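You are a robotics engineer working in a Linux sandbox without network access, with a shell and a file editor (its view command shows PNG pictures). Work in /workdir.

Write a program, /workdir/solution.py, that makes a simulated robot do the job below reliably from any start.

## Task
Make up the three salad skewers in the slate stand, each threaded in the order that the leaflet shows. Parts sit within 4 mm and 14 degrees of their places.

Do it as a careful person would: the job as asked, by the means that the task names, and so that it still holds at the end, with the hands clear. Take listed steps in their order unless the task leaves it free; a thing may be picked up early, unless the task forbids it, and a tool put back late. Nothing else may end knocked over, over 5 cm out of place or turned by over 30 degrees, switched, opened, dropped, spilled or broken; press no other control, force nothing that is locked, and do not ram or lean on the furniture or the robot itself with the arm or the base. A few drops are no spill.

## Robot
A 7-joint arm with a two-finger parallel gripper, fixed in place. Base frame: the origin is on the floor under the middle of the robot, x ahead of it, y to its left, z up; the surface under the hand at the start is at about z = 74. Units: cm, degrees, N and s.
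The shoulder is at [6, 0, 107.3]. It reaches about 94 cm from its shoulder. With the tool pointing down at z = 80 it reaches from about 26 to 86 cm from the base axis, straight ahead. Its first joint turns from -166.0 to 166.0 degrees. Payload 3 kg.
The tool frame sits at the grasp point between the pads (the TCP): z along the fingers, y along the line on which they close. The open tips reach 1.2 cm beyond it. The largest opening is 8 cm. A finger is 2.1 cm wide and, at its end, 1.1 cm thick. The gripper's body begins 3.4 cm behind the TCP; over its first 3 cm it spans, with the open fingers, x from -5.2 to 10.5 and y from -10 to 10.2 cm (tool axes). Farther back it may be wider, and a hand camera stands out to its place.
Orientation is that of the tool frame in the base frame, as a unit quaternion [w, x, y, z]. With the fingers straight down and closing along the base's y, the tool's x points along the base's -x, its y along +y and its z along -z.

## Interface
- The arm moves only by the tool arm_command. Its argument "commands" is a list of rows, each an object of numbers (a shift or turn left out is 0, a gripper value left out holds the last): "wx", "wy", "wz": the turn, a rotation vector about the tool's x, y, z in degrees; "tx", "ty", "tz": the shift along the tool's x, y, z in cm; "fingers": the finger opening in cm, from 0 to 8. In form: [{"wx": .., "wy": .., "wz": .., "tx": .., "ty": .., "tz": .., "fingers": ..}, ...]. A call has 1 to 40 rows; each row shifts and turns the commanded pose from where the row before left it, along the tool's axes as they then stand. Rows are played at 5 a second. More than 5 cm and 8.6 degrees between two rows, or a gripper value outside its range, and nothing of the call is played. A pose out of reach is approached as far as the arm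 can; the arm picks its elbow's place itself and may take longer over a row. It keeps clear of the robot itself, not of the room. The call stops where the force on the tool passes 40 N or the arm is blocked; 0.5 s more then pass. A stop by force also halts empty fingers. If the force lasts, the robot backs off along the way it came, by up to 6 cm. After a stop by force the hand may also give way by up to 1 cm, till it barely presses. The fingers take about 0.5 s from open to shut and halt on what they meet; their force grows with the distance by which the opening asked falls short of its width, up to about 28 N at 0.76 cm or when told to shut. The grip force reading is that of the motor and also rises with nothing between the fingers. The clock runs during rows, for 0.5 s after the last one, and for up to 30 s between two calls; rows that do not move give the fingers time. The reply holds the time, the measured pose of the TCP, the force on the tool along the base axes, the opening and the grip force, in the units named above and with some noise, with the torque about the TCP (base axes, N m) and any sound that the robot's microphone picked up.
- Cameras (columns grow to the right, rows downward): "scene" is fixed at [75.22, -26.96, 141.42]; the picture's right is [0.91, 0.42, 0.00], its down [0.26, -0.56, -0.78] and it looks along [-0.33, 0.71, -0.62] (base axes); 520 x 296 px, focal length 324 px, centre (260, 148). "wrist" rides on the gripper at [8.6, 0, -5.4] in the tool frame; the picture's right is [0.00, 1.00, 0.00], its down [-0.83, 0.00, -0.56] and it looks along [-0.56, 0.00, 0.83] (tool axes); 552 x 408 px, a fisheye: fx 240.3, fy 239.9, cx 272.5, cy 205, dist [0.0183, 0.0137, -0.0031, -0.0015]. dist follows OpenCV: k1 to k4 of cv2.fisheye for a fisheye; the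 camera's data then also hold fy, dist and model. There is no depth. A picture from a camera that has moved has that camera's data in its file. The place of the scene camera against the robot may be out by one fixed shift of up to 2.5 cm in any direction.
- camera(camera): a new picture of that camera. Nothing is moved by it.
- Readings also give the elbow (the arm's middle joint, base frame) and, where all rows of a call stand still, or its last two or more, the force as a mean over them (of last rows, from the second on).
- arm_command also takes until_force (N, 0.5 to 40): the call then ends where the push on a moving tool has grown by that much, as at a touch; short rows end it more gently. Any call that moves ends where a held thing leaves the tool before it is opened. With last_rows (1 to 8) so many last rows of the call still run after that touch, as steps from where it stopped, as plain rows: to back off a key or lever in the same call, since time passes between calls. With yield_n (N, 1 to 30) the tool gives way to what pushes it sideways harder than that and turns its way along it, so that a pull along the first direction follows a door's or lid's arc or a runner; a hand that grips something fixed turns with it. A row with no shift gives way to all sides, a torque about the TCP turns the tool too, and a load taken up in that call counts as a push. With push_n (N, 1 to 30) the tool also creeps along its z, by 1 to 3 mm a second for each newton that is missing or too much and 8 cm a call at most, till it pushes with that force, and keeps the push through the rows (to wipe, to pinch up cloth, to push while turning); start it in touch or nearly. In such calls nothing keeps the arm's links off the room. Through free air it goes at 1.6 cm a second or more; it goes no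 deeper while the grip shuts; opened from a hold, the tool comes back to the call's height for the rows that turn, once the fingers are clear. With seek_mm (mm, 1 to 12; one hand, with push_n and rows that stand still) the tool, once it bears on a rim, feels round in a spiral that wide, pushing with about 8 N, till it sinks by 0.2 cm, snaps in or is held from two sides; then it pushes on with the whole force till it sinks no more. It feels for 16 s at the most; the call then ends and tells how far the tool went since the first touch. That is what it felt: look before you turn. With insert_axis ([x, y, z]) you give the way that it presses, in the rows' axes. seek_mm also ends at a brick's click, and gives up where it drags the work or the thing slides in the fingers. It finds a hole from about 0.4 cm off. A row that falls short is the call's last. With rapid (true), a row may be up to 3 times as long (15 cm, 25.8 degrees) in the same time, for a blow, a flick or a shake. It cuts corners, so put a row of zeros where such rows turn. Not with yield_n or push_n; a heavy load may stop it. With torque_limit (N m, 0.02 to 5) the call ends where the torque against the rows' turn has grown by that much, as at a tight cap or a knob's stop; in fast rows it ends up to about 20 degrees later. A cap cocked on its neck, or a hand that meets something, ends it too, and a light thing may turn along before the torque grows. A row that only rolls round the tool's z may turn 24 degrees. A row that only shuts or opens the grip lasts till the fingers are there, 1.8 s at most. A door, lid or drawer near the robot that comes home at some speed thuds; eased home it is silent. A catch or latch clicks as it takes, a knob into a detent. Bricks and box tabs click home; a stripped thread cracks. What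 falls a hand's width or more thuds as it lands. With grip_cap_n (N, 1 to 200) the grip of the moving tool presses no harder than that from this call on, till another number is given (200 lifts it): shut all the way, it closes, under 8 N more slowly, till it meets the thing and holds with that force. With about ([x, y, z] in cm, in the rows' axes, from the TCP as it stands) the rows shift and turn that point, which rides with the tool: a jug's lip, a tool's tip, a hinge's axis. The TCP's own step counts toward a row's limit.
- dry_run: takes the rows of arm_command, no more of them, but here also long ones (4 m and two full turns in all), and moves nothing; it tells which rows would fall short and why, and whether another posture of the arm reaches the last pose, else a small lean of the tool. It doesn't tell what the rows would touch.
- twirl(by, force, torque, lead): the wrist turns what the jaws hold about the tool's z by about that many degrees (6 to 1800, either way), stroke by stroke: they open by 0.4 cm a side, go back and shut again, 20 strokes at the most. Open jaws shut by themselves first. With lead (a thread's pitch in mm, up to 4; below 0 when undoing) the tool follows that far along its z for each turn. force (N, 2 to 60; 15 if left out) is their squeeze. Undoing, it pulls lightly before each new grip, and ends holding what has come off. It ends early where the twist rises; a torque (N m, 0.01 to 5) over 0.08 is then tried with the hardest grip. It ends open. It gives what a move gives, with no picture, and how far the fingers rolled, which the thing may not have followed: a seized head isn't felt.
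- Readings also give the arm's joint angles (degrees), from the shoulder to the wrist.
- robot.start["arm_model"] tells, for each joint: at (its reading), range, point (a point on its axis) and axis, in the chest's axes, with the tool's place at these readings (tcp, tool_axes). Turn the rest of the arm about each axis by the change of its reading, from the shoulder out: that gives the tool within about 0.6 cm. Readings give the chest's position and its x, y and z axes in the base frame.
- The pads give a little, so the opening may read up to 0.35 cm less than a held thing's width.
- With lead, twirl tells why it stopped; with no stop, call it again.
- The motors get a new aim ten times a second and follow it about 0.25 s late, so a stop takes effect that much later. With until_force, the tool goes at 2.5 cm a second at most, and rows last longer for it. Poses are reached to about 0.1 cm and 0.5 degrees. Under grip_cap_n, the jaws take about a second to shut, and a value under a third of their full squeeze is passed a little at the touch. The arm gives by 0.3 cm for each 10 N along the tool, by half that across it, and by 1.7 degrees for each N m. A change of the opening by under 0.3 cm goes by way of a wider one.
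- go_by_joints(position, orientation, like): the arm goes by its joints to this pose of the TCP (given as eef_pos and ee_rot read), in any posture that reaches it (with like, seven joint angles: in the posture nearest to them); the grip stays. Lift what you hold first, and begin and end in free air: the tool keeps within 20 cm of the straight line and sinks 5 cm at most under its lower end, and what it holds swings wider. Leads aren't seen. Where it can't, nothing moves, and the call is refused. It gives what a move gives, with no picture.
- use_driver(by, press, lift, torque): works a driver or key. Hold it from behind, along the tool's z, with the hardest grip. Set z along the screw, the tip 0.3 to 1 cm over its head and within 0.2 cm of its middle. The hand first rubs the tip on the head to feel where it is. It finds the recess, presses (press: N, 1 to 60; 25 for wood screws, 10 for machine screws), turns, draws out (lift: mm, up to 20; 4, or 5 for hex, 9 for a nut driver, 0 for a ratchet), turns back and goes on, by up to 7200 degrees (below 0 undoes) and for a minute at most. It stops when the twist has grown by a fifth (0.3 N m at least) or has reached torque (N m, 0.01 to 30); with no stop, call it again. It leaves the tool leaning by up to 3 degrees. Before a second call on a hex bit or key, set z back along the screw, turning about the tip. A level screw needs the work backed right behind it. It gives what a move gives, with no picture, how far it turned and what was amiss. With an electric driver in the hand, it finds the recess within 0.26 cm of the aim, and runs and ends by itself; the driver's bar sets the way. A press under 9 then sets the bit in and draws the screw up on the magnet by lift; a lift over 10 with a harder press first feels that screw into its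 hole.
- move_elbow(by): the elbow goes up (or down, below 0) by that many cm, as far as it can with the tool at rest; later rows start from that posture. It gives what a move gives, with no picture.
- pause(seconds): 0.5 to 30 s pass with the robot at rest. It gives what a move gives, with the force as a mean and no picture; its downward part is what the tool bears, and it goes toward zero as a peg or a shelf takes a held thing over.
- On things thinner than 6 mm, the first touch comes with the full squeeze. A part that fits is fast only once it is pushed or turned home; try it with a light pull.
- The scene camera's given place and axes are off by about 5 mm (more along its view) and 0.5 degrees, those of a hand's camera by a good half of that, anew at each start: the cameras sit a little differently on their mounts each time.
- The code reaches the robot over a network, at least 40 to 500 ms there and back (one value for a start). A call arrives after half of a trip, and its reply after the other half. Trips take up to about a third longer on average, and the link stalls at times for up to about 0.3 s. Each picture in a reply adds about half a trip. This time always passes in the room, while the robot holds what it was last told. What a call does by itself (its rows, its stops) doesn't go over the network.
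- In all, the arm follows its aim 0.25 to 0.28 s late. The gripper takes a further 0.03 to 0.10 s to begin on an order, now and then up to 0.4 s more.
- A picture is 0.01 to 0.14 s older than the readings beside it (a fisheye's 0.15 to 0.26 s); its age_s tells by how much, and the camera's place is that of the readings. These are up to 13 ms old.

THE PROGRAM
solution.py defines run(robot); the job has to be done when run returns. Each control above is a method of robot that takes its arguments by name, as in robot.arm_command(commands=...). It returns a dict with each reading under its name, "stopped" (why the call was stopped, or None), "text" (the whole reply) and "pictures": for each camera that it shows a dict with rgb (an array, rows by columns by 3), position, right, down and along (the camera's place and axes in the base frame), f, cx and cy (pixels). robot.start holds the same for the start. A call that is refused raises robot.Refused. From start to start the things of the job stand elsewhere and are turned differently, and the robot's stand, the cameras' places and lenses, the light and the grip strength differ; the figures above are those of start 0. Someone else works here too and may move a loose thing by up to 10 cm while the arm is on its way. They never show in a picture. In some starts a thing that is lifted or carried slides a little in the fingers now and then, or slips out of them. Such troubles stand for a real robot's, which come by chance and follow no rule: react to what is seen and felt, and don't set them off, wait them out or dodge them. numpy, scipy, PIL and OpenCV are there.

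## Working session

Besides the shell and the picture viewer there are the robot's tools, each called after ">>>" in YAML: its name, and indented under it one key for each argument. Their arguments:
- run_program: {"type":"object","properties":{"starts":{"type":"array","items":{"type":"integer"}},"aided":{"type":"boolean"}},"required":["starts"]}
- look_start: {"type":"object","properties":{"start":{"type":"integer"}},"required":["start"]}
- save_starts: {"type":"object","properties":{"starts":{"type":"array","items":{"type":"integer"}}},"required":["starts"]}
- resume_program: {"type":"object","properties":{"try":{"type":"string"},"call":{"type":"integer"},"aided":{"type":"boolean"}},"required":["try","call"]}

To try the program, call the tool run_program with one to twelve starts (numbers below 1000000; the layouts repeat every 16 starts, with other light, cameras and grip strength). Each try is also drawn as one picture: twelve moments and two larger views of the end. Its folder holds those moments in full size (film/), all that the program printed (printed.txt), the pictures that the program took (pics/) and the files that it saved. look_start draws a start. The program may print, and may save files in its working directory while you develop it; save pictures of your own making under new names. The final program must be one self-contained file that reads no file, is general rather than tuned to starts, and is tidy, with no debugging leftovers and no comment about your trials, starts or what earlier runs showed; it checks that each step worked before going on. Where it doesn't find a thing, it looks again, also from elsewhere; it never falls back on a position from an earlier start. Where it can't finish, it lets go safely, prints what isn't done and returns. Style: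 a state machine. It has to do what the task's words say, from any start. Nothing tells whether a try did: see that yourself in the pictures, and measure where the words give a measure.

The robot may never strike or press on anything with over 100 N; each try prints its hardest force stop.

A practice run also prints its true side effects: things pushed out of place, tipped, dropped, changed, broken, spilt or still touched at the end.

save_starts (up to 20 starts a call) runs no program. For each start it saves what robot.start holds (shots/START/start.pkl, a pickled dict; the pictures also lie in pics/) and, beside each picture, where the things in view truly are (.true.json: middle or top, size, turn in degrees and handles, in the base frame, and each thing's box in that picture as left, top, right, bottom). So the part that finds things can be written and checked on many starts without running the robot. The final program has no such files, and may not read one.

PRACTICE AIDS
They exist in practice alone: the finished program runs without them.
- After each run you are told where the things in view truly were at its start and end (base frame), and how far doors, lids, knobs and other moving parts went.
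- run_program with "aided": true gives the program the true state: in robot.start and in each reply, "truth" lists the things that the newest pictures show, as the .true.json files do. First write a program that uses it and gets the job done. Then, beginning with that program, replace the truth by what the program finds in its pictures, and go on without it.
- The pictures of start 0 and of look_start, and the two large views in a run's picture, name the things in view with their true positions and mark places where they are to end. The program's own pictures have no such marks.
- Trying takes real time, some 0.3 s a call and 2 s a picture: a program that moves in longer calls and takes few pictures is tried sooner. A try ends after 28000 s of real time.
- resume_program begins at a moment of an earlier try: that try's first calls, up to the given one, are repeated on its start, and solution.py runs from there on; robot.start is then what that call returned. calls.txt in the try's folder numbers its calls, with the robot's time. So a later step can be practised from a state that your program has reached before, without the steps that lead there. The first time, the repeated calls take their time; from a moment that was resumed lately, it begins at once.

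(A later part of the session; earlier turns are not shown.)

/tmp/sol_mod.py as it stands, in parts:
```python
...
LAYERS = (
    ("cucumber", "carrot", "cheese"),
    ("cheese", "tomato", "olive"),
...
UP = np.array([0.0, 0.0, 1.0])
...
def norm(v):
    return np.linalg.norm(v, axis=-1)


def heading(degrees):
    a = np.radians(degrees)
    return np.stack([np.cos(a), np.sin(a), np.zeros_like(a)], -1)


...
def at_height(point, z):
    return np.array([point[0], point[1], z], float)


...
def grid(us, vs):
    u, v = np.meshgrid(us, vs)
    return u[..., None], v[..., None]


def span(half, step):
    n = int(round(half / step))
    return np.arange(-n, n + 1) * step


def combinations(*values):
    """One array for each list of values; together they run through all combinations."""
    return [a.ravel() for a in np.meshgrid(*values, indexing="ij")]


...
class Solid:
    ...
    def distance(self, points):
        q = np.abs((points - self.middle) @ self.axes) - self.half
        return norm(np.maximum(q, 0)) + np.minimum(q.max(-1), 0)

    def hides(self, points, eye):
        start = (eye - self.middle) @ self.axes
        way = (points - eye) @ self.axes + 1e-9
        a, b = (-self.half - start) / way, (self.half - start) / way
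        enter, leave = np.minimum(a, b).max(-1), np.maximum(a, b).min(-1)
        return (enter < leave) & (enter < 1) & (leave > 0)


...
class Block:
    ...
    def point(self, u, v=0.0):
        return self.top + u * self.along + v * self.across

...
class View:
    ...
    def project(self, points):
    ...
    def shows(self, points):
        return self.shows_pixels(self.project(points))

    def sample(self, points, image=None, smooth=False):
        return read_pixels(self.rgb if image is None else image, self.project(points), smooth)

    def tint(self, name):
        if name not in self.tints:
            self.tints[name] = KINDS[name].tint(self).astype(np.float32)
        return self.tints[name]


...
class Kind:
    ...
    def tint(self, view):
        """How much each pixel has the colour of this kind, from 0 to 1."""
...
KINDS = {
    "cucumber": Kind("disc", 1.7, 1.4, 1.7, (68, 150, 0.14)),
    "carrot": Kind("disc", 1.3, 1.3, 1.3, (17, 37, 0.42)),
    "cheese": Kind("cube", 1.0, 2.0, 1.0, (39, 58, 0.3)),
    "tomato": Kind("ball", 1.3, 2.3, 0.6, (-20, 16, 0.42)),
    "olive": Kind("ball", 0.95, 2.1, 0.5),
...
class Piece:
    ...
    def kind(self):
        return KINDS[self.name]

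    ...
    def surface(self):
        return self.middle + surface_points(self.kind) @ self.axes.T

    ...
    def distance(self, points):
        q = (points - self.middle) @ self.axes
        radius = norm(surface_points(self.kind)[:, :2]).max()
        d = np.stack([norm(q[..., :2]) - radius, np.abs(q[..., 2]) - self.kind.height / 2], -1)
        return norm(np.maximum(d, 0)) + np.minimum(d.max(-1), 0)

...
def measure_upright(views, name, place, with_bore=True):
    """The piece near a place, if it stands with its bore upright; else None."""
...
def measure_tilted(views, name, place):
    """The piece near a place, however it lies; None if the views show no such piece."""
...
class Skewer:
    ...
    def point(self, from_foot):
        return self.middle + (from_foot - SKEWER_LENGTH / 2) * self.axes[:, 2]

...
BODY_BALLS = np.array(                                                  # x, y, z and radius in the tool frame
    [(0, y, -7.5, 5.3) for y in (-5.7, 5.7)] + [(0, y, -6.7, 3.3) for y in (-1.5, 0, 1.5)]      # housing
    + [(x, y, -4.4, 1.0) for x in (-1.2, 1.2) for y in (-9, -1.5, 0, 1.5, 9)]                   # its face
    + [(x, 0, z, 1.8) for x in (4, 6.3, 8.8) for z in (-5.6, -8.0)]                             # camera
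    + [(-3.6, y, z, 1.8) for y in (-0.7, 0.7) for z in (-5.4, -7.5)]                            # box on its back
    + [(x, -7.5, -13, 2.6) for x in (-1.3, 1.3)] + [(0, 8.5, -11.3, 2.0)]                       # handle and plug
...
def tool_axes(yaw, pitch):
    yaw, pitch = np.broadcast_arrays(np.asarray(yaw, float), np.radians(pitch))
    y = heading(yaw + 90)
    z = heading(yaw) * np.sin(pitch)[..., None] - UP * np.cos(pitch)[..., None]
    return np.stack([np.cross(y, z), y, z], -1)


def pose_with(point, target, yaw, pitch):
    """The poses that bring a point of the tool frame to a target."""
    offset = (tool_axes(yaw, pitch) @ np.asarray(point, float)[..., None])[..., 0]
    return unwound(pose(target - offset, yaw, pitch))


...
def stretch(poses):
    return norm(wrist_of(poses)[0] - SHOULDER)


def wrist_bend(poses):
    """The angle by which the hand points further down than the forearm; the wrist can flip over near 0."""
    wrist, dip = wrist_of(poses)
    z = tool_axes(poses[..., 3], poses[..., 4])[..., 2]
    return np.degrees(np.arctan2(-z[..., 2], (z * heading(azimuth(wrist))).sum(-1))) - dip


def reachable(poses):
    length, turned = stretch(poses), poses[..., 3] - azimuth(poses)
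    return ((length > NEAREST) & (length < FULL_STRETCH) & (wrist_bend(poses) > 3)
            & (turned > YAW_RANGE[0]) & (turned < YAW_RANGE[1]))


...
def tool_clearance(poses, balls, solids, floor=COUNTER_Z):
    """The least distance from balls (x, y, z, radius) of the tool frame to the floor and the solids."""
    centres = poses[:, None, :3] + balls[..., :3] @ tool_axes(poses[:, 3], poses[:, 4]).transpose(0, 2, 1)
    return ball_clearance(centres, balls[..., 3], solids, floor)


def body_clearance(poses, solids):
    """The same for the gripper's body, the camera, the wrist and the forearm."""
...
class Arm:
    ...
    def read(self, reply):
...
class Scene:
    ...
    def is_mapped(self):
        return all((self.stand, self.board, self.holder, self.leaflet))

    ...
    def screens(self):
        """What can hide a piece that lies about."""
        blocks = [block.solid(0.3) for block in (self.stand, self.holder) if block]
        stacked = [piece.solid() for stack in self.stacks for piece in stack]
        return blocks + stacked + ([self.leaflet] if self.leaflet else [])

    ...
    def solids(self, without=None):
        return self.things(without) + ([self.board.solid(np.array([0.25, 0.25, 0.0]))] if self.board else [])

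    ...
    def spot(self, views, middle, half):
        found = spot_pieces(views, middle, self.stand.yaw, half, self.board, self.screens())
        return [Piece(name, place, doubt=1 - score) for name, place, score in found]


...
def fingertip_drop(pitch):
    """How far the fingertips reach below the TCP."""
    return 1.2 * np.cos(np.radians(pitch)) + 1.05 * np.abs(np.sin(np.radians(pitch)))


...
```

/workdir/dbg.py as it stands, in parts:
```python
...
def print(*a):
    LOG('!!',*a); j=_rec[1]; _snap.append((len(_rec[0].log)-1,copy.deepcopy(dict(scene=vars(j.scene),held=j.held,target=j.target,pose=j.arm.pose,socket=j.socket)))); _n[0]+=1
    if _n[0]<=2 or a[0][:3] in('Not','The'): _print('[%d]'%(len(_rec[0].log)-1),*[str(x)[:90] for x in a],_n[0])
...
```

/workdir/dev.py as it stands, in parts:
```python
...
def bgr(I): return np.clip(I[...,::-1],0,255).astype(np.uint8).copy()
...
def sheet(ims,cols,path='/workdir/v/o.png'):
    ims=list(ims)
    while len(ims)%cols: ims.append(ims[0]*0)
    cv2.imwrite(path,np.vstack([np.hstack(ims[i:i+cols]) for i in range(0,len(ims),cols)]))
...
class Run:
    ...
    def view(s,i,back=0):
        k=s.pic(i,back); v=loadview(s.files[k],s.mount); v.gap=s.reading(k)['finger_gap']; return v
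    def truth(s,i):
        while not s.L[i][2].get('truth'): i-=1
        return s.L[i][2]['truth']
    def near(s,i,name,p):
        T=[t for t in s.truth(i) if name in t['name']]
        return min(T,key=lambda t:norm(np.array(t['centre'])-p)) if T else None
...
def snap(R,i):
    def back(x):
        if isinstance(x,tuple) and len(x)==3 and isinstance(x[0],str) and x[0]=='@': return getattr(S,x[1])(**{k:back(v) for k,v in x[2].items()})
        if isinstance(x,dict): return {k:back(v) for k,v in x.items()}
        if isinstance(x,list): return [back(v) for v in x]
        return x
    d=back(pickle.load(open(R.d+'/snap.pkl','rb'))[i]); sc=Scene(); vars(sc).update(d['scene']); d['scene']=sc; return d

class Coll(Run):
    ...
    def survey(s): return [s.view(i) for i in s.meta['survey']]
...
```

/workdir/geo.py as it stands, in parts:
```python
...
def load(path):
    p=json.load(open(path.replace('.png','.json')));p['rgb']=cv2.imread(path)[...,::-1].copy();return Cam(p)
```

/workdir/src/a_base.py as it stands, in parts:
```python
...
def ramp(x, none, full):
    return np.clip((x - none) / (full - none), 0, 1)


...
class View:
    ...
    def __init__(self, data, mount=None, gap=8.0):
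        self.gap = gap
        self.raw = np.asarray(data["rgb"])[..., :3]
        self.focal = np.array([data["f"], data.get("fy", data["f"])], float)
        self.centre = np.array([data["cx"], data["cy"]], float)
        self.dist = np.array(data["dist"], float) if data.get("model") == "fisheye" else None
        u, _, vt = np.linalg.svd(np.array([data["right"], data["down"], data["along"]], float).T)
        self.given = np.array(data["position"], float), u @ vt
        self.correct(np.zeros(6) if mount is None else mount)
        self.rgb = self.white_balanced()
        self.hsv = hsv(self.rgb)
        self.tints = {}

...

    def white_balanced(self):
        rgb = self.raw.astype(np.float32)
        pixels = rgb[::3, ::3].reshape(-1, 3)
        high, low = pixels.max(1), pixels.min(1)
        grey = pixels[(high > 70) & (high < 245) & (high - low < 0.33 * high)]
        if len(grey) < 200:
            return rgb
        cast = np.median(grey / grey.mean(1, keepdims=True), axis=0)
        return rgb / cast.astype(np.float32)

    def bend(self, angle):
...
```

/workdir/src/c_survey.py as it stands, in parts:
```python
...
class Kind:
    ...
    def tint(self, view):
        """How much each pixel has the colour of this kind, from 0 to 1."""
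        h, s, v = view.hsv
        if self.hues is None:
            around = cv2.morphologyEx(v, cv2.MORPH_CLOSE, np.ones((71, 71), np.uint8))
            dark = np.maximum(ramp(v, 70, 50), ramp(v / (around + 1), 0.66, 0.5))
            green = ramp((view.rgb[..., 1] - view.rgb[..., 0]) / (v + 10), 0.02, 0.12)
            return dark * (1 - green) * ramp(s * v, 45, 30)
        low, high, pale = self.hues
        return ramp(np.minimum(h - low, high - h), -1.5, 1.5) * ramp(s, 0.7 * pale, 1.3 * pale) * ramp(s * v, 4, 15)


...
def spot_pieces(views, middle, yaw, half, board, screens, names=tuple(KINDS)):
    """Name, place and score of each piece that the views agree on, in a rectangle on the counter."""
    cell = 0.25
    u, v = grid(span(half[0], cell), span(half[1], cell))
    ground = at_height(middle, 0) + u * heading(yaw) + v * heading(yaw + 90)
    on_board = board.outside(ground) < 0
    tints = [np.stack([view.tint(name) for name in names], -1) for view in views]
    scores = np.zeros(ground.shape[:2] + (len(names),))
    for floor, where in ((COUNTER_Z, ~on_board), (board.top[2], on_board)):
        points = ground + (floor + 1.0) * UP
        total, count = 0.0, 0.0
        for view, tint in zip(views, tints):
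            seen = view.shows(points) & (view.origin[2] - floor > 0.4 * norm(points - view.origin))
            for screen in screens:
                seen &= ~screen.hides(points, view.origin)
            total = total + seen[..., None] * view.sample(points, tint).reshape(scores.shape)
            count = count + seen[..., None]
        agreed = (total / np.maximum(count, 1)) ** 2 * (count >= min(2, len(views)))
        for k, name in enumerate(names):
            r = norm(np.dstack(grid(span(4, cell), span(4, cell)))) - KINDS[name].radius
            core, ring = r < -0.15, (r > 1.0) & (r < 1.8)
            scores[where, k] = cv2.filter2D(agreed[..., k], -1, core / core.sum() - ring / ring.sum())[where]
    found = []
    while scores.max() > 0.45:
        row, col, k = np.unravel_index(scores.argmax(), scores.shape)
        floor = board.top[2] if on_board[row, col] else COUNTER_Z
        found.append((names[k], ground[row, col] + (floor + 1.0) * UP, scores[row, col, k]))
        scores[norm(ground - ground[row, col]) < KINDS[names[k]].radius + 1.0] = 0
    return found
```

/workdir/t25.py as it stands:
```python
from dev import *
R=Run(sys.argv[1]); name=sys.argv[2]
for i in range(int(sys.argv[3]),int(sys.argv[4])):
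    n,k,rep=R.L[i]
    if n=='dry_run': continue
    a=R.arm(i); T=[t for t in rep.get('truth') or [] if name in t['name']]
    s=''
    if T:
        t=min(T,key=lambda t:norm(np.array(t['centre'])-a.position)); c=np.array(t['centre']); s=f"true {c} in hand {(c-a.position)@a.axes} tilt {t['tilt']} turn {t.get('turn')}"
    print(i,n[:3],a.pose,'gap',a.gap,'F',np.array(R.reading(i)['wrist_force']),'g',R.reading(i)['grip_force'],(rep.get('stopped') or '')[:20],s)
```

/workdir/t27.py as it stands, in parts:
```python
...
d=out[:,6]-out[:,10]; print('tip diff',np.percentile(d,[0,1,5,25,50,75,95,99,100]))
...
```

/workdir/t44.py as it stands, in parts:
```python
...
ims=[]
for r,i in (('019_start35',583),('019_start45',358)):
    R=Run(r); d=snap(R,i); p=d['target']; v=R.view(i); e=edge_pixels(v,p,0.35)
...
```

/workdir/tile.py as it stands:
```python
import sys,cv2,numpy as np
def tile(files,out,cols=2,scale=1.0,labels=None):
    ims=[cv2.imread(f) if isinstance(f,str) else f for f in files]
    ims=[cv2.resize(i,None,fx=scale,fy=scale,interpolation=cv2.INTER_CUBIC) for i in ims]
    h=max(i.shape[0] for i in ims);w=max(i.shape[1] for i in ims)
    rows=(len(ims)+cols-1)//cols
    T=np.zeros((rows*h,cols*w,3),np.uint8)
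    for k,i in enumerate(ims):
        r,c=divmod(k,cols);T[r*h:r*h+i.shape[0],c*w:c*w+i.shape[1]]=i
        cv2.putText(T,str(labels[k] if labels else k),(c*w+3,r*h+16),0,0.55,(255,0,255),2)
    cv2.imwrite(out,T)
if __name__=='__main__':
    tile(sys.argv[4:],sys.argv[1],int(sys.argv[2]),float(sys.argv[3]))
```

View /workdir/v/o.png

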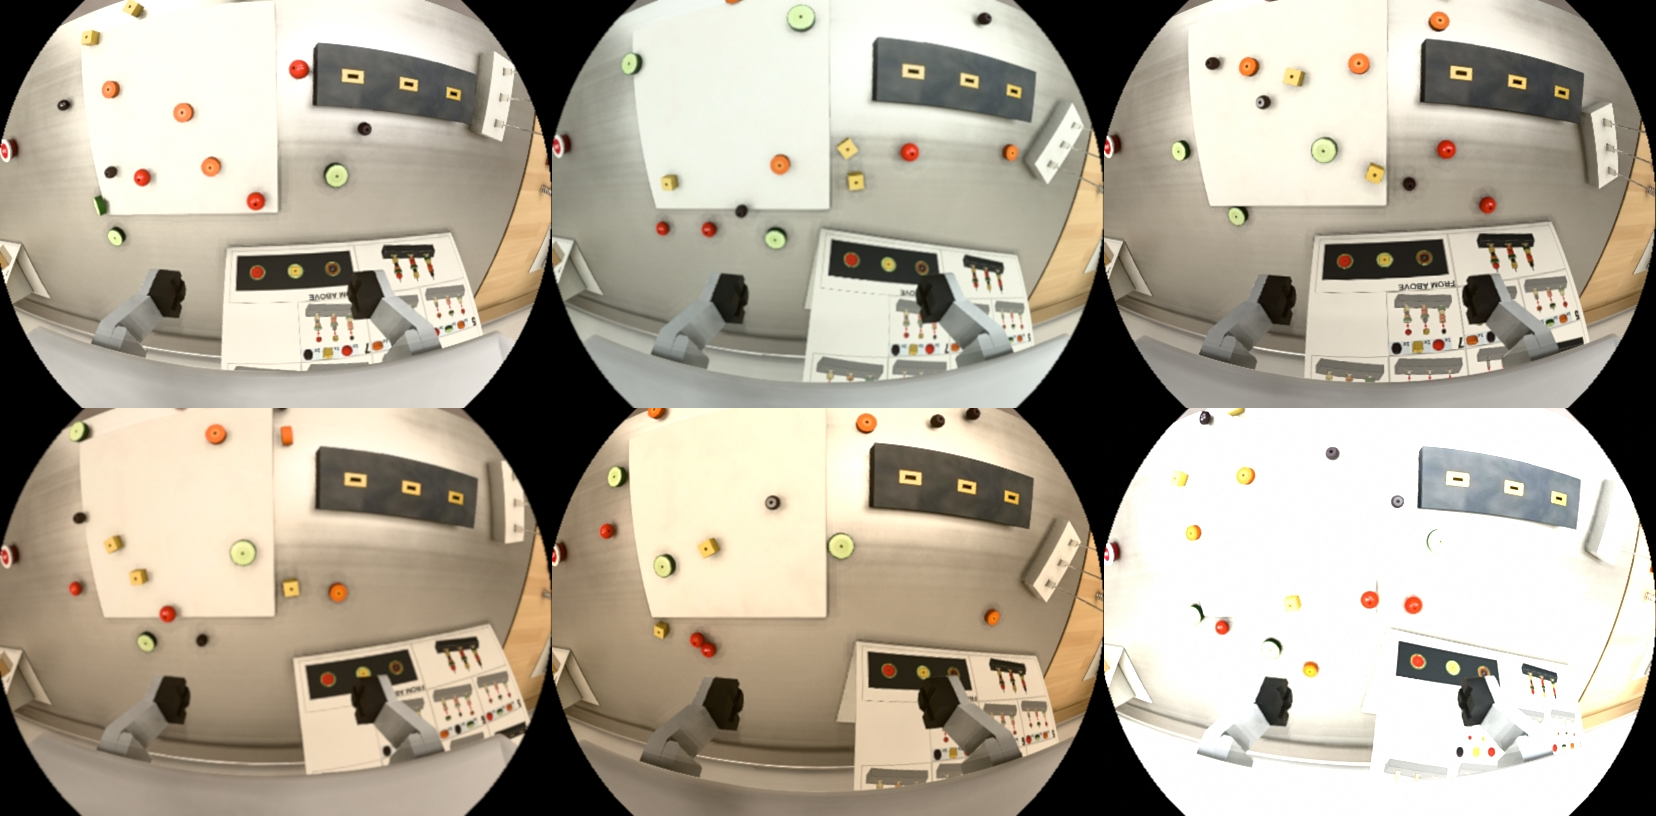

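```bash
cd /workdir; cat > t56.py <<'E'
from dev import *
ims=[]
for s,name in ((104,'cheese'),(225,'cheese'),(104,'cucumber'),(225,'cucumber'),(114,'cucumber')):
    C=Coll(f'033_start{s}'); V=C.survey(); row=[]
    close=[C.view(i) for n,m,t,idx in C.meta['close'] if n==name for i in idx]
    items=[]
    for p in C.P:
        if p.name!=name: continue
        for v in V+close:
            pts=p.middle+0.6*(p.surface()-p.middle)
            if v.shows(pts).all() and v.origin[2]-74>0.4*norm(p.middle-v.origin) and not any(x.hides(p.middle,v.origin) for x in C.scene.screens()):
                items.append((v.sample(pts,v.tint(name)).mean(),p,v))
    items.sort(key=lambda i:i[0])
    for t,p,v in items[:24:2]:
        u,w=v.project(p.middle).astype(int); h=int(240*2.4/norm(p.middle-v.origin))
        I=np.pad(v.raw,((60,60),(60,60),(0,0)))[w-h+60:w+h+60,u-h+60:u+h+60]; I=cv2.resize(bgr(I),(130,130),interpolation=cv2.INTER_CUBIC)
        top=v.sample(p.middle+p.kind.height/2*UP+0.6*heading(np.arange(0,360,45.)),v.raw.astype(np.float32)); top=np.median(top,0)
        cv2.putText(I,'%d %d %d'%tuple(top),(2,12),0,.42,(200,0,0),1); cv2.putText(I,'%.2f'%t,(2,125),0,.42,(200,0,0),1); ims.append(I)
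    while len(ims)%12: ims.append(ims[0]*0)
sheet(ims,12)
E
python t56.py
```

```text
(no output)
```

View /workdir/v/o.png

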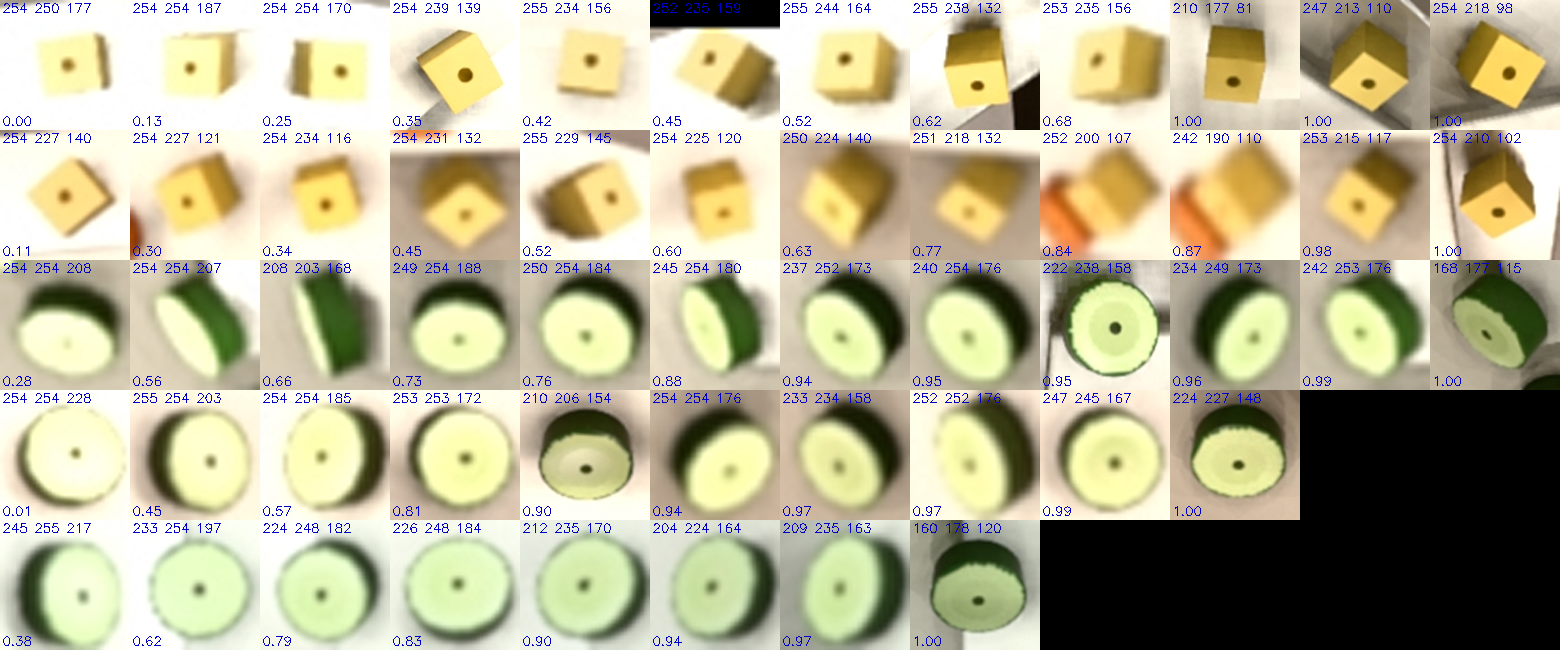

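```bash
cd /workdir; cat > t57.py <<'E'
# survey + close-up check on collected starts
from dev import *
import multiprocessing as mp
cv2.setNumThreads(1)
mode=sys.argv[1]
def one(d):
    C=Coll(d); sc=C.scene; out=''
    if not sc.is_mapped(): return '%d unmapped'%C.n
    if 's' in mode:
        L=sc.spot(C.survey(),sc.stand.point(15,13),(50,29)); used=set(); miss=[]; worst=0; err=0
        for p in C.P:
            m=[q for q in L if q.name==p.name and norm((q.middle-p.middle)[:2])<1.3]
            if not m: miss.append((p.name,*p.middle[:2].tolist())); continue
            used.add(id(m[0])); worst=max(worst,m[0].doubt); err=max(err,norm((m[0].middle-p.middle)[:2]))
        cnt=collections.Counter(q.name for q in L if q.doubt<.42)
        out+='%3d worst doubt %.2f err %.2f n=%s miss %s other %s'%(C.n,worst,err,''.join(str(cnt[k]) for k in KINDS),miss,['%s %.0f,%.0f %.2f'%(q.name[:3],*q.middle[:2],q.doubt) for q in L if id(q) not in used and q.doubt>0.1])
    if 'c' in mode:
        bad=[]; E=[]; D=0
        for name,c,tilt,idx in C.meta['close']:
            if len(idx)<2: bad.append((name,'noview')); continue
            V=[C.view(i) for i in idx]; seen=sc.spot(V[:2],c,(12,12)); near=[q for q in seen if q.name==name and norm(q.middle-c)<2]
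            if not near: bad.append((name,c[:2].tolist(),'unseen',[(q.name,round(q.doubt,2)) for q in seen if norm(q.middle-c)<2])); continue
            near.sort(key=lambda q:norm(q.middle-c)); D=max(D,near[0].doubt)
            p=measure_upright(V[:2],name,near[0].middle)
            if not p and tilt>8: p=measure_tilted(V,name,near[0].middle)
            if not p or abs(p.tilt-tilt)>10: bad.append((name,c[:2].tolist(),tilt,p and round(p.tilt))); continue
            E.append(p.middle-c)
        E=np.array(E); E-=np.median(E,0)
        out+='\n%3d close n=%d doubt %.2f maxerr %.2f %.2f bad %s'%(C.n,len(E),D,norm(E[:,:2]).max(),np.abs(E[:,2]).max(),bad)
    return out
if __name__=='__main__':
    ds=[d for pat in (sys.argv[2:] or ['033_*']) for d in sorted(glob.glob('runs/'+pat))]
    with mp.Pool(2) as P:
        for r in P.imap(one,ds): print(r.strip('\n'),flush=True)
E
export OMP_NUM_THREADS=1 OPENBLAS_NUM_THREADS=1; time python t57.py sc
```

```text
101 unmapped
104 worst doubt 0.39 err 0.83 n=33033 miss [('cheese', 53.2, 11.6), ('cheese', 35.2, 25.0), ('cheese', 46.1, 14.3)] other []
104 close n=15 doubt 0.47 maxerr 0.07 0.11 bad []
111 worst doubt 0.38 err 0.61 n=33333 miss [] other ['tom 59,39 0.19']
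111 close n=13 doubt 0.18 maxerr 0.13 0.09 bad []
114 worst doubt 0.47 err 0.30 n=23333 miss [] other []
114 close n=13 doubt 0.19 maxerr 0.07 0.14 bad []
225 worst doubt 0.33 err 0.86 n=13233 miss [('cheese', 28.7, 38.7), ('cucumber', 35.6, 42.0)] other ['cuc 55,31 0.52']
225 close n=13 doubt 0.15 maxerr 0.10 0.12 bad []
235 worst doubt 0.05 err 0.34 n=33333 miss [] other []
235 close n=13 doubt 0.13 maxerr 0.07 0.06 bad [('olive', [75.0, 33.7], 0.0, None)]
239 worst doubt 0.42 err 0.82 n=33334 miss [] other ['oli 24,17 0.13', 'tom 59,39 0.18', 'cuc 47,10 0.22']
239 close n=13 doubt 0.18 maxerr 0.09 0.10 bad []
270 worst doubt 0.18 err 0.36 n=23333 miss [] other ['cuc 43,-13 0.46']
270 close n=13 doubt 0.20 maxerr 0.07 0.12 bad []
273 worst doubt 0.19 err 0.30 n=33333 miss [] other ['cuc 55,31 0.21']
273 close n=12 doubt 0.12 maxerr 0.10 0.09 bad [('olive', [41.1, 27.6], 8.537736462515939e-07, None)]
294 worst doubt 0.30 err 0.37 n=33333 miss [] other []
294 close n=14 doubt 0.16 maxerr 0.05 0.08 bad []
295 worst doubt 0.11 err 0.29 n=33333 miss [] other []
295 close n=13 doubt 0.25 maxerr 0.06 0.08 bad []
316 worst doubt 0.14 err 0.67 n=33333 miss [] other []
316 close n=13 doubt 0.09 maxerr 0.08 0.09 bad []
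real	0m57.542s
user	1m42.885s
sys	0m4.046s
```

```bash
cd /workdir; cat > t58.py <<'E'
from dev import *
ims=[]
for a in sys.argv[1:]:
    s,name,x,y,z=a.split(':'); C=Coll(f'033_start{s}'); c=np.array([x,y,z],float); row=[];row2=[]
    for v in C.survey()[1:]:
        if not(v.shows(c) and v.origin[2]-74>0.4*norm(c-v.origin)) or any(x.hides(c,v.origin) for x in C.scene.screens()): continue
        u,w=v.project(c).astype(int); h=int(240*3/norm(c-v.origin))
        crop=lambda I:cv2.resize(bgr(np.pad(I,((60,60),(60,60),(0,0)))[w-h+60:w+h+60,u-h+60:u+h+60]),(110,110),interpolation=cv2.INTER_CUBIC)
        I=crop(v.raw); top=np.median(v.sample(c+0.6*heading(np.arange(0,360,45.)),v.raw.astype(np.float32)),0); cv2.putText(I,'%d %d %d'%tuple(top),(2,12),0,.42,(200,0,0),1)
        row+=[I,crop(255*np.dstack([v.tint(name)]*3))]
    ims+=(row+[row[0]*0]*14)[:14]
sheet(ims,14)
E
python t58.py 114:cucumber:54.9:16.1:76.2 114:cucumber:35.3:33.2:76.2 270:cucumber:43:-13:75 225:cucumber:55:31:76.2 225:cucumber:35.6:42:76.2 239:cucumber:32:44.6:75 239:tomato:58.8:40.9:75
```

```text
(no output)
```

View /workdir/v/o.png

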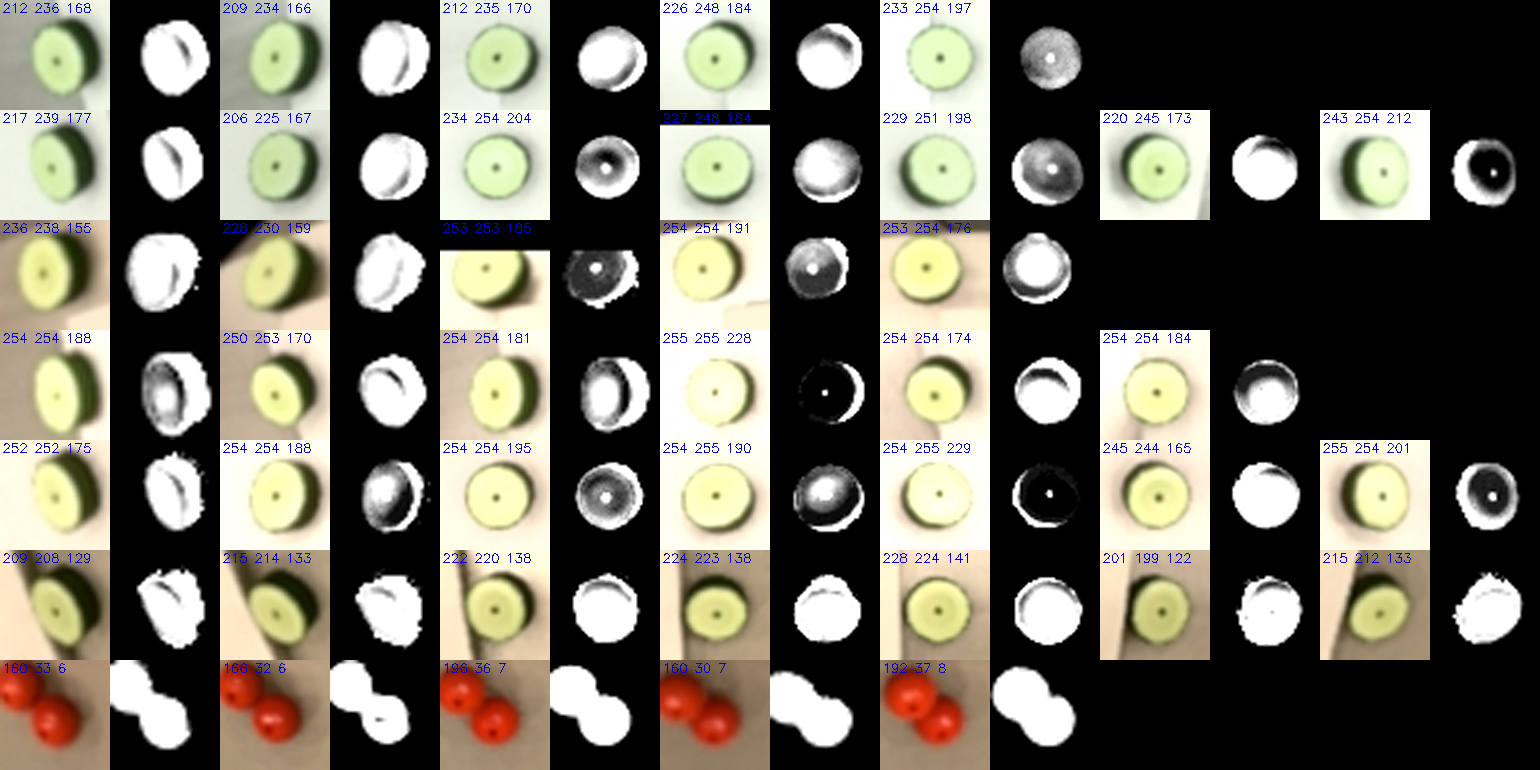

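```bash
cd /workdir; cp -r src src_033; python - <<'E'
p='src/a_base.py'; s=open(p).read()
s=s.replace('''        self.rgb = self.white_balanced()
''','''        self.clipped = ramp(self.raw.astype(np.float32), 240, 250)
        self.rgb = self.white_balanced()
''')
s=s.replace('''    def white_balanced(self):
        rgb = self.raw.astype(np.float32)
''','''    def white_balanced(self):
        """The picture without its colour cast; a clipped channel counts as at least as bright as the others."""
        rgb = self.raw.astype(np.float32)
''')
s=s.replace('''        if len(grey) < 200:
            return rgb
        cast = np.median(grey / grey.mean(1, keepdims=True), axis=0)
        return rgb / cast.astype(np.float32)
''','''        if len(grey) >= 200:
            rgb /= np.median(grey / grey.mean(1, keepdims=True), axis=0)
        return rgb + self.clipped * (rgb.max(-1, keepdims=True) - rgb)
''')
open(p,'w').write(s)
p='src/c_survey.py'; s=open(p).read()
s=s.replace('''        return ramp(np.minimum(h - low, high - h), -1.5, 1.5) * ramp(s, 0.7 * pale, 1.3 * pale) * ramp(s * v, 4, 15)
''','''        low, high = low - 12 * view.clipped[..., 1], high + 5 * view.clipped[..., 0]
        pale = pale * (1 - 0.45 * ramp(v, 190, 250))            # glare washes colours out
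        return ramp(np.minimum(h - low, high - h), -1.5, 1.5) * ramp(s, 0.7 * pale, 1.3 * pale) * ramp(s * v, 4, 15)
''')
open(p,'w').write(s)
E
export OMP_NUM_THREADS=1 OPENBLAS_NUM_THREADS=1; time python t57.py sc
```

```text
101 unmapped
104 worst doubt 0.14 err 0.49 n=33333 miss [] other []
104 close n=15 doubt 0.24 maxerr 0.07 0.13 bad []
111 worst doubt 0.38 err 0.61 n=33333 miss [] other ['tom 59,39 0.19']
111 close n=13 doubt 0.18 maxerr 0.13 0.09 bad []
114 worst doubt 0.12 err 0.36 n=33333 miss [] other []
114 close n=13 doubt 0.19 maxerr 0.07 0.15 bad []
225 worst doubt 0.28 err 0.33 n=33333 miss [] other ['cuc 55,31 0.28']
225 close n=13 doubt 0.14 maxerr 0.10 0.12 bad []
235 worst doubt 0.05 err 0.34 n=33333 miss [] other []
235 close n=13 doubt 0.13 maxerr 0.07 0.06 bad [('olive', [75.0, 33.7], 0.0, None)]
239 worst doubt 0.18 err 1.19 n=33324 miss [] other ['oli 24,17 0.13', 'tom 59,37 0.50']
239 close n=13 doubt 0.18 maxerr 0.09 0.10 bad []
270 worst doubt 0.15 err 0.31 n=33333 miss [] other []
270 close n=13 doubt 0.17 maxerr 0.08 0.11 bad []
273 worst doubt 0.12 err 0.30 n=33333 miss [] other ['cuc 55,31 0.10']
273 close n=12 doubt 0.12 maxerr 0.10 0.09 bad [('olive', [41.1, 27.6], 8.537736462515939e-07, None)]
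294 worst doubt 0.07 err 0.34 n=33333 miss [] other []
294 close n=14 doubt 0.15 maxerr 0.05 0.08 bad []
295 worst doubt 0.11 err 0.29 n=33333 miss [] other []
295 close n=13 doubt 0.10 maxerr 0.06 0.08 bad []
316 worst doubt 0.14 err 0.67 n=33333 miss [] other []
316 close n=13 doubt 0.09 maxerr 0.08 0.09 bad []
real	1m4.852s
user	1m53.631s
sys	0m4.308s
```

```bash
cd /workdir; cat > t59.py <<'E'
from dev import *
def agreed(V,name,c,z=75.0):
    u,v=grid(span(6,.25),span(6,.25)); pts=at_height(c,z)+u*[1,0,0]+v*[0,1,0]; T=0;N=0
    for w in V:
        seen=w.shows(pts)&(w.origin[2]-74>0.4*norm(pts-w.origin)); T=T+seen*w.sample(pts,w.tint(name)); N=N+seen
    return (T/np.maximum(N,1))**2
ims=[]
def kern(R,core,r0,r1):
    r=norm(np.dstack(grid(span(4,.25),span(4,.25))))-R; a=np.clip((core-r)/.25+.5,0,1); b=(r>r0)&(r<r1); return a/a.sum(),b/b.sum()
for s in(111,239):
    C=Coll(f'033_start{s}'); c=np.array([58.7,39.7,75])
    close=[[C.view(i) for i in idx] for n,m,t,idx in C.meta['close'] if n=='tomato' and norm(m-c)<3]
    for V in [C.survey()]+close[:1]:
        A=agreed(V,'tomato',c); row=[A]
        for core,r0,r1,w in((-.15,1,1.8,1),(0.1,1,1.8,.5),(0.1,.3,.8,.5),(0.0,.2,.7,.7),(0.2,1,1.8,0)):
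            a,b=kern(1.3,core,r0,r1); row.append(cv2.filter2D(A,-1,a-w*b))
        for k,M in enumerate(row):
            I=cv2.applyColorMap(np.clip((M-(M.max()-.3)*(k>0))/(.3 if k else 1)*255,0,255).astype(np.uint8),cv2.COLORMAP_JET); I=cv2.resize(I,(245,245),interpolation=0)
            for x,y in((58.8,40.9),(58.6,38.35)): cv2.circle(I,(int((x-c[0])*20+122),int((y-c[1])*20+122)),26,(255,255,255),1)
            cv2.putText(I,'%.2f'%M.max(),(2,14),0,.5,(255,255,255),1); ims.append(I)
sheet(ims,6)
E
python t59.py
```

```text
(no output)
```

View /workdir/v/o.png

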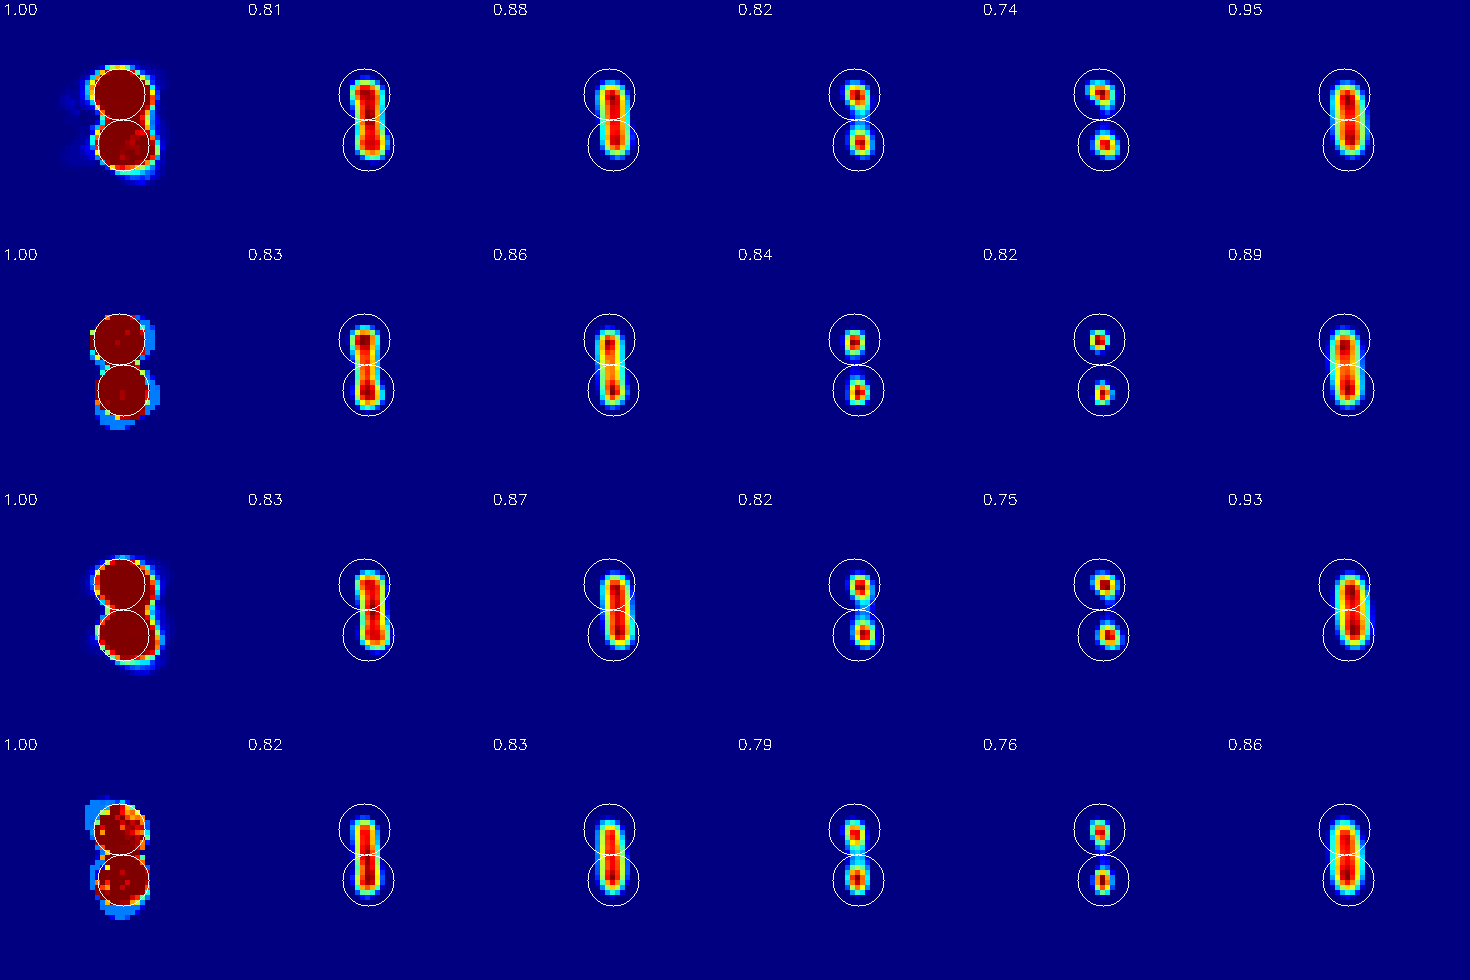

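```bash
cd /workdir; python - <<'E'
p='src/c_survey.py'; s=open(p).read()
s=s.replace('''            r = norm(np.dstack(grid(span(4, cell), span(4, cell)))) - KINDS[name].radius
            core, ring = r < -0.15, (r > 1.0) & (r < 1.8)
            scores[where, k] = cv2.filter2D(agreed[..., k], -1, core / core.sum() - ring / ring.sum())[where]
''','''            r = norm(np.dstack(grid(span(4, cell), span(4, cell)))) - KINDS[name].radius
            core, rim, around = (ring / ring.sum() for ring in (r < -0.15, (r > 0.3) & (r < 0.8), (r > 1.0) & (r < 1.8)))
            scores[where, k] = cv2.filter2D(agreed[..., k], -1, core - (rim + around) / 2)[where]
''')
s=s.replace("KINDS[names[k]].radius + 1.0] = 0","KINDS[names[k]].radius + 0.9] = 0")
open(p,'w').write(s)
E
export OMP_NUM_THREADS=1 OPENBLAS_NUM_THREADS=1; time python t57.py sc
```

```text
101 unmapped
104 worst doubt 0.22 err 0.36 n=33333 miss [] other []
104 close n=15 doubt 0.27 maxerr 0.07 0.13 bad []
111 worst doubt 0.26 err 0.69 n=33433 miss [] other ['tom 59,38 0.23', 'che 62,31 0.32']
111 close n=13 doubt 0.20 maxerr 0.12 0.09 bad []
114 worst doubt 0.19 err 0.30 n=33333 miss [] other []
114 close n=13 doubt 0.24 maxerr 0.07 0.15 bad []
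225 worst doubt 0.28 err 0.33 n=33333 miss [] other ['cuc 55,31 0.31']
225 close n=13 doubt 0.19 maxerr 0.10 0.12 bad []
235 worst doubt 0.10 err 0.34 n=33333 miss [] other []
235 close n=13 doubt 0.27 maxerr 0.07 0.06 bad [('olive', [75.0, 33.7], 0.0, None)]
239 worst doubt 0.23 err 0.52 n=33334 miss [] other ['tom 59,38 0.22', 'oli 24,18 0.32', 'che 64,32 0.45']
239 close n=13 doubt 0.21 maxerr 0.09 0.10 bad []
270 worst doubt 0.17 err 0.31 n=33333 miss [] other []
270 close n=13 doubt 0.22 maxerr 0.08 0.12 bad []
273 worst doubt 0.19 err 0.54 n=33333 miss [] other ['cuc 55,31 0.13']
273 close n=12 doubt 0.23 maxerr 0.11 0.09 bad [('olive', [41.1, 27.6], 8.537736462515939e-07, None)]
294 worst doubt 0.15 err 0.34 n=33333 miss [] other []
294 close n=14 doubt 0.19 maxerr 0.05 0.08 bad []
295 worst doubt 0.15 err 0.25 n=33333 miss [] other []
295 close n=13 doubt 0.18 maxerr 0.06 0.08 bad []
316 worst doubt 0.26 err 0.67 n=33333 miss [] other []
316 close n=13 doubt 0.26 maxerr 0.08 0.09 bad []
real	1m3.484s
user	1m50.836s
sys	0m3.744s
```

```bash
cd /workdir; sed -i 's/KINDS\[names\[k\]\].radius + 0.9\] = 0/KINDS[names[k]].radius + 1.0] = 0/' src/c_survey.py; cat > t60.py <<'E'
from dev import *
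R=Run('025_start115'); d=snap(R,448); sc=d['scene']; p=min(sc.loose,key=lambda q:norm(q.middle-d['target'].middle))
print(sc.leaflet, sc.stand.yaw); print(pickle.load(open('/tmp/true3.pkl','rb')).leaflet)
print([t for t in Run('019_start35').truth(208) if 'leaf' in t['name']])
yaw,pitch,x,z=combinations(np.arange(0,360,5.),np.arange(-50,31,5.),span(.6,.2),np.arange(0,1.31,.1))
P=pose_with(np.stack([x,0*x,z],-1),p.middle,yaw,pitch); ok=(P[:,2]-fingertip_drop(pitch)>73.9)
P=P[ok]; solids=sc.solids(p)
body=tool_clearance(P,BODY_BALLS,solids); allb=body_clearance(P,solids); r=reachable(P); st=stretch(P)
for pt in np.arange(-20,31,5.):
    m=(P[:,4]==pt)&r
    if m.any():
        i=np.flatnonzero(m)[allb[m].argmax()]; cen=P[i,:3]+BODY_BALLS[:,:3]@tool_axes(P[i,3],P[i,4]).T
        dl=sc.leaflet.distance(cen)-BODY_BALLS[:,3]; df=cen[:,2]-74-BODY_BALLS[:,3]
        print(pt,P[i],'room %.2f stretch %.1f bend %.1f'%(allb[i],st[i],wrist_bend(P[i])),'leaf %.2f'%dl.min(),BODY_BALLS[dl.argmin()],'floor %.2f'%df.min(),BODY_BALLS[df.argmin()])
    else: print(pt,'unreachable',st[P[:,4]==pt].min())
E
python t60.py; python t25.py 019_start35 carrot 206 214 | cut -c1-140
```

```text
Solid(middle=array([56.71, 89.97, 81.49]), axes=array([[ 0.7 ,  0.62,  0.36],
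       [-0.72,  0.6 ,  0.35],
       [ 0.  , -0.5 ,  0.87]]), half=array([21., 12., 15.])) -45.192082499889125
Solid(middle=array([56.5 , 89.76, 81.49]), axes=array([[ 0.7 ,  0.62,  0.36],
       [-0.71,  0.61,  0.35],
       [ 0.  , -0.5 ,  0.87]]), half=array([21., 12., 15.]))
[]
-20.0 [ 65.36  61.84  75.67 225.   -20.  ] room -2.79 stretch 72.0 bend 45.0 leaf -2.79 [ 0.  -5.7 -7.5  5.3] floor 3.41 [ 0.  -5.7 -7.5  5.3]
-15.0 unreachable 73.27047268999077
-10.0 unreachable 74.72172554138619
-5.0 unreachable 76.32379537090388
0.0 unreachable 78.05560702907543
5.0 unreachable 76.32379537090388
10.0 unreachable 74.72172554138619
15.0 unreachable 73.27047268999077
20.0 [65.36 61.84 75.67 45.   20.  ] room -2.79 stretch 72.0 bend 45.0 leaf -2.79 [ 0.   5.7 -7.5  5.3] floor 2.12 [ 8.8  0.  -5.6  1.8]
25.0 [65.79 61.49 75.57 75.   25.  ] room 0.16 stretch 71.8 bend 40.0 leaf 0.16 [ 0.   5.7 -7.5  5.3] floor 1.13 [ 8.8  0.  -5.6  1.8]
30.0 [65.99 62.08 75.88 80.   30.  ] room 0.53 stretch 71.9 bend 36.6 leaf 0.57 [ 0.   5.7 -7.5  5.3] floor 0.53 [ 8.8  0.  -5.6  1.8]
206 cam [ 61.68  58.16  81.97 210.28 -10.19] gap 7.98 F [ 0.   0.3 -0.6] g 0.1  true [66.1 62.4 74.6] in hand [ 4.56 -1.39  8.32] tilt 0 tur
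208 arm [66.02 61.87 79.74 74.96 29.67] gap 3.82 F [ 0.   0.2 -0.3] g 0.0  true [66.1 62.4 74.6] in hand [2.08 0.06 4.73] tilt 0 turn None
209 cam [66.02 61.87 79.74 74.96 29.67] gap 3.82 F [ 0.   0.2 -0.3] g 0.0  true [66.1 62.4 74.6] in hand [2.08 0.06 4.73] tilt 0 turn None
210 arm [65.98 61.97 79.74 74.96 29.67] gap 3.82 F [-0.1  0.4  0.2] g 0.2  true [66.1 62.4 74.6] in hand [ 2.16 -0.01  4.69] tilt 0 turn Non
211 arm [65.92 62.03 75.66 74.96 29.67] gap 3.82 F [ 0.6 -0.2 -0.2] g 0.0  true [66.1 62.4 74.6] in hand [ 0.17 -0.08  1.12] tilt 0 turn Non
212 arm [65.92 62.03 75.65 74.96 29.67] gap 2.46 F [-0.1 -0.1  0.6] g 9.3  true [66.  62.5 74.7] in hand [0.06 0.04 1.06] tilt 0 turn None
213 arm [65.92 62.02 78.73 74.96 29.67] gap 2.46 F [-0.4 -0.1  0.6] g 8.9  true [66.  62.5 77.7] in hand [0.09 0.05 1.13] tilt 0 turn None
```

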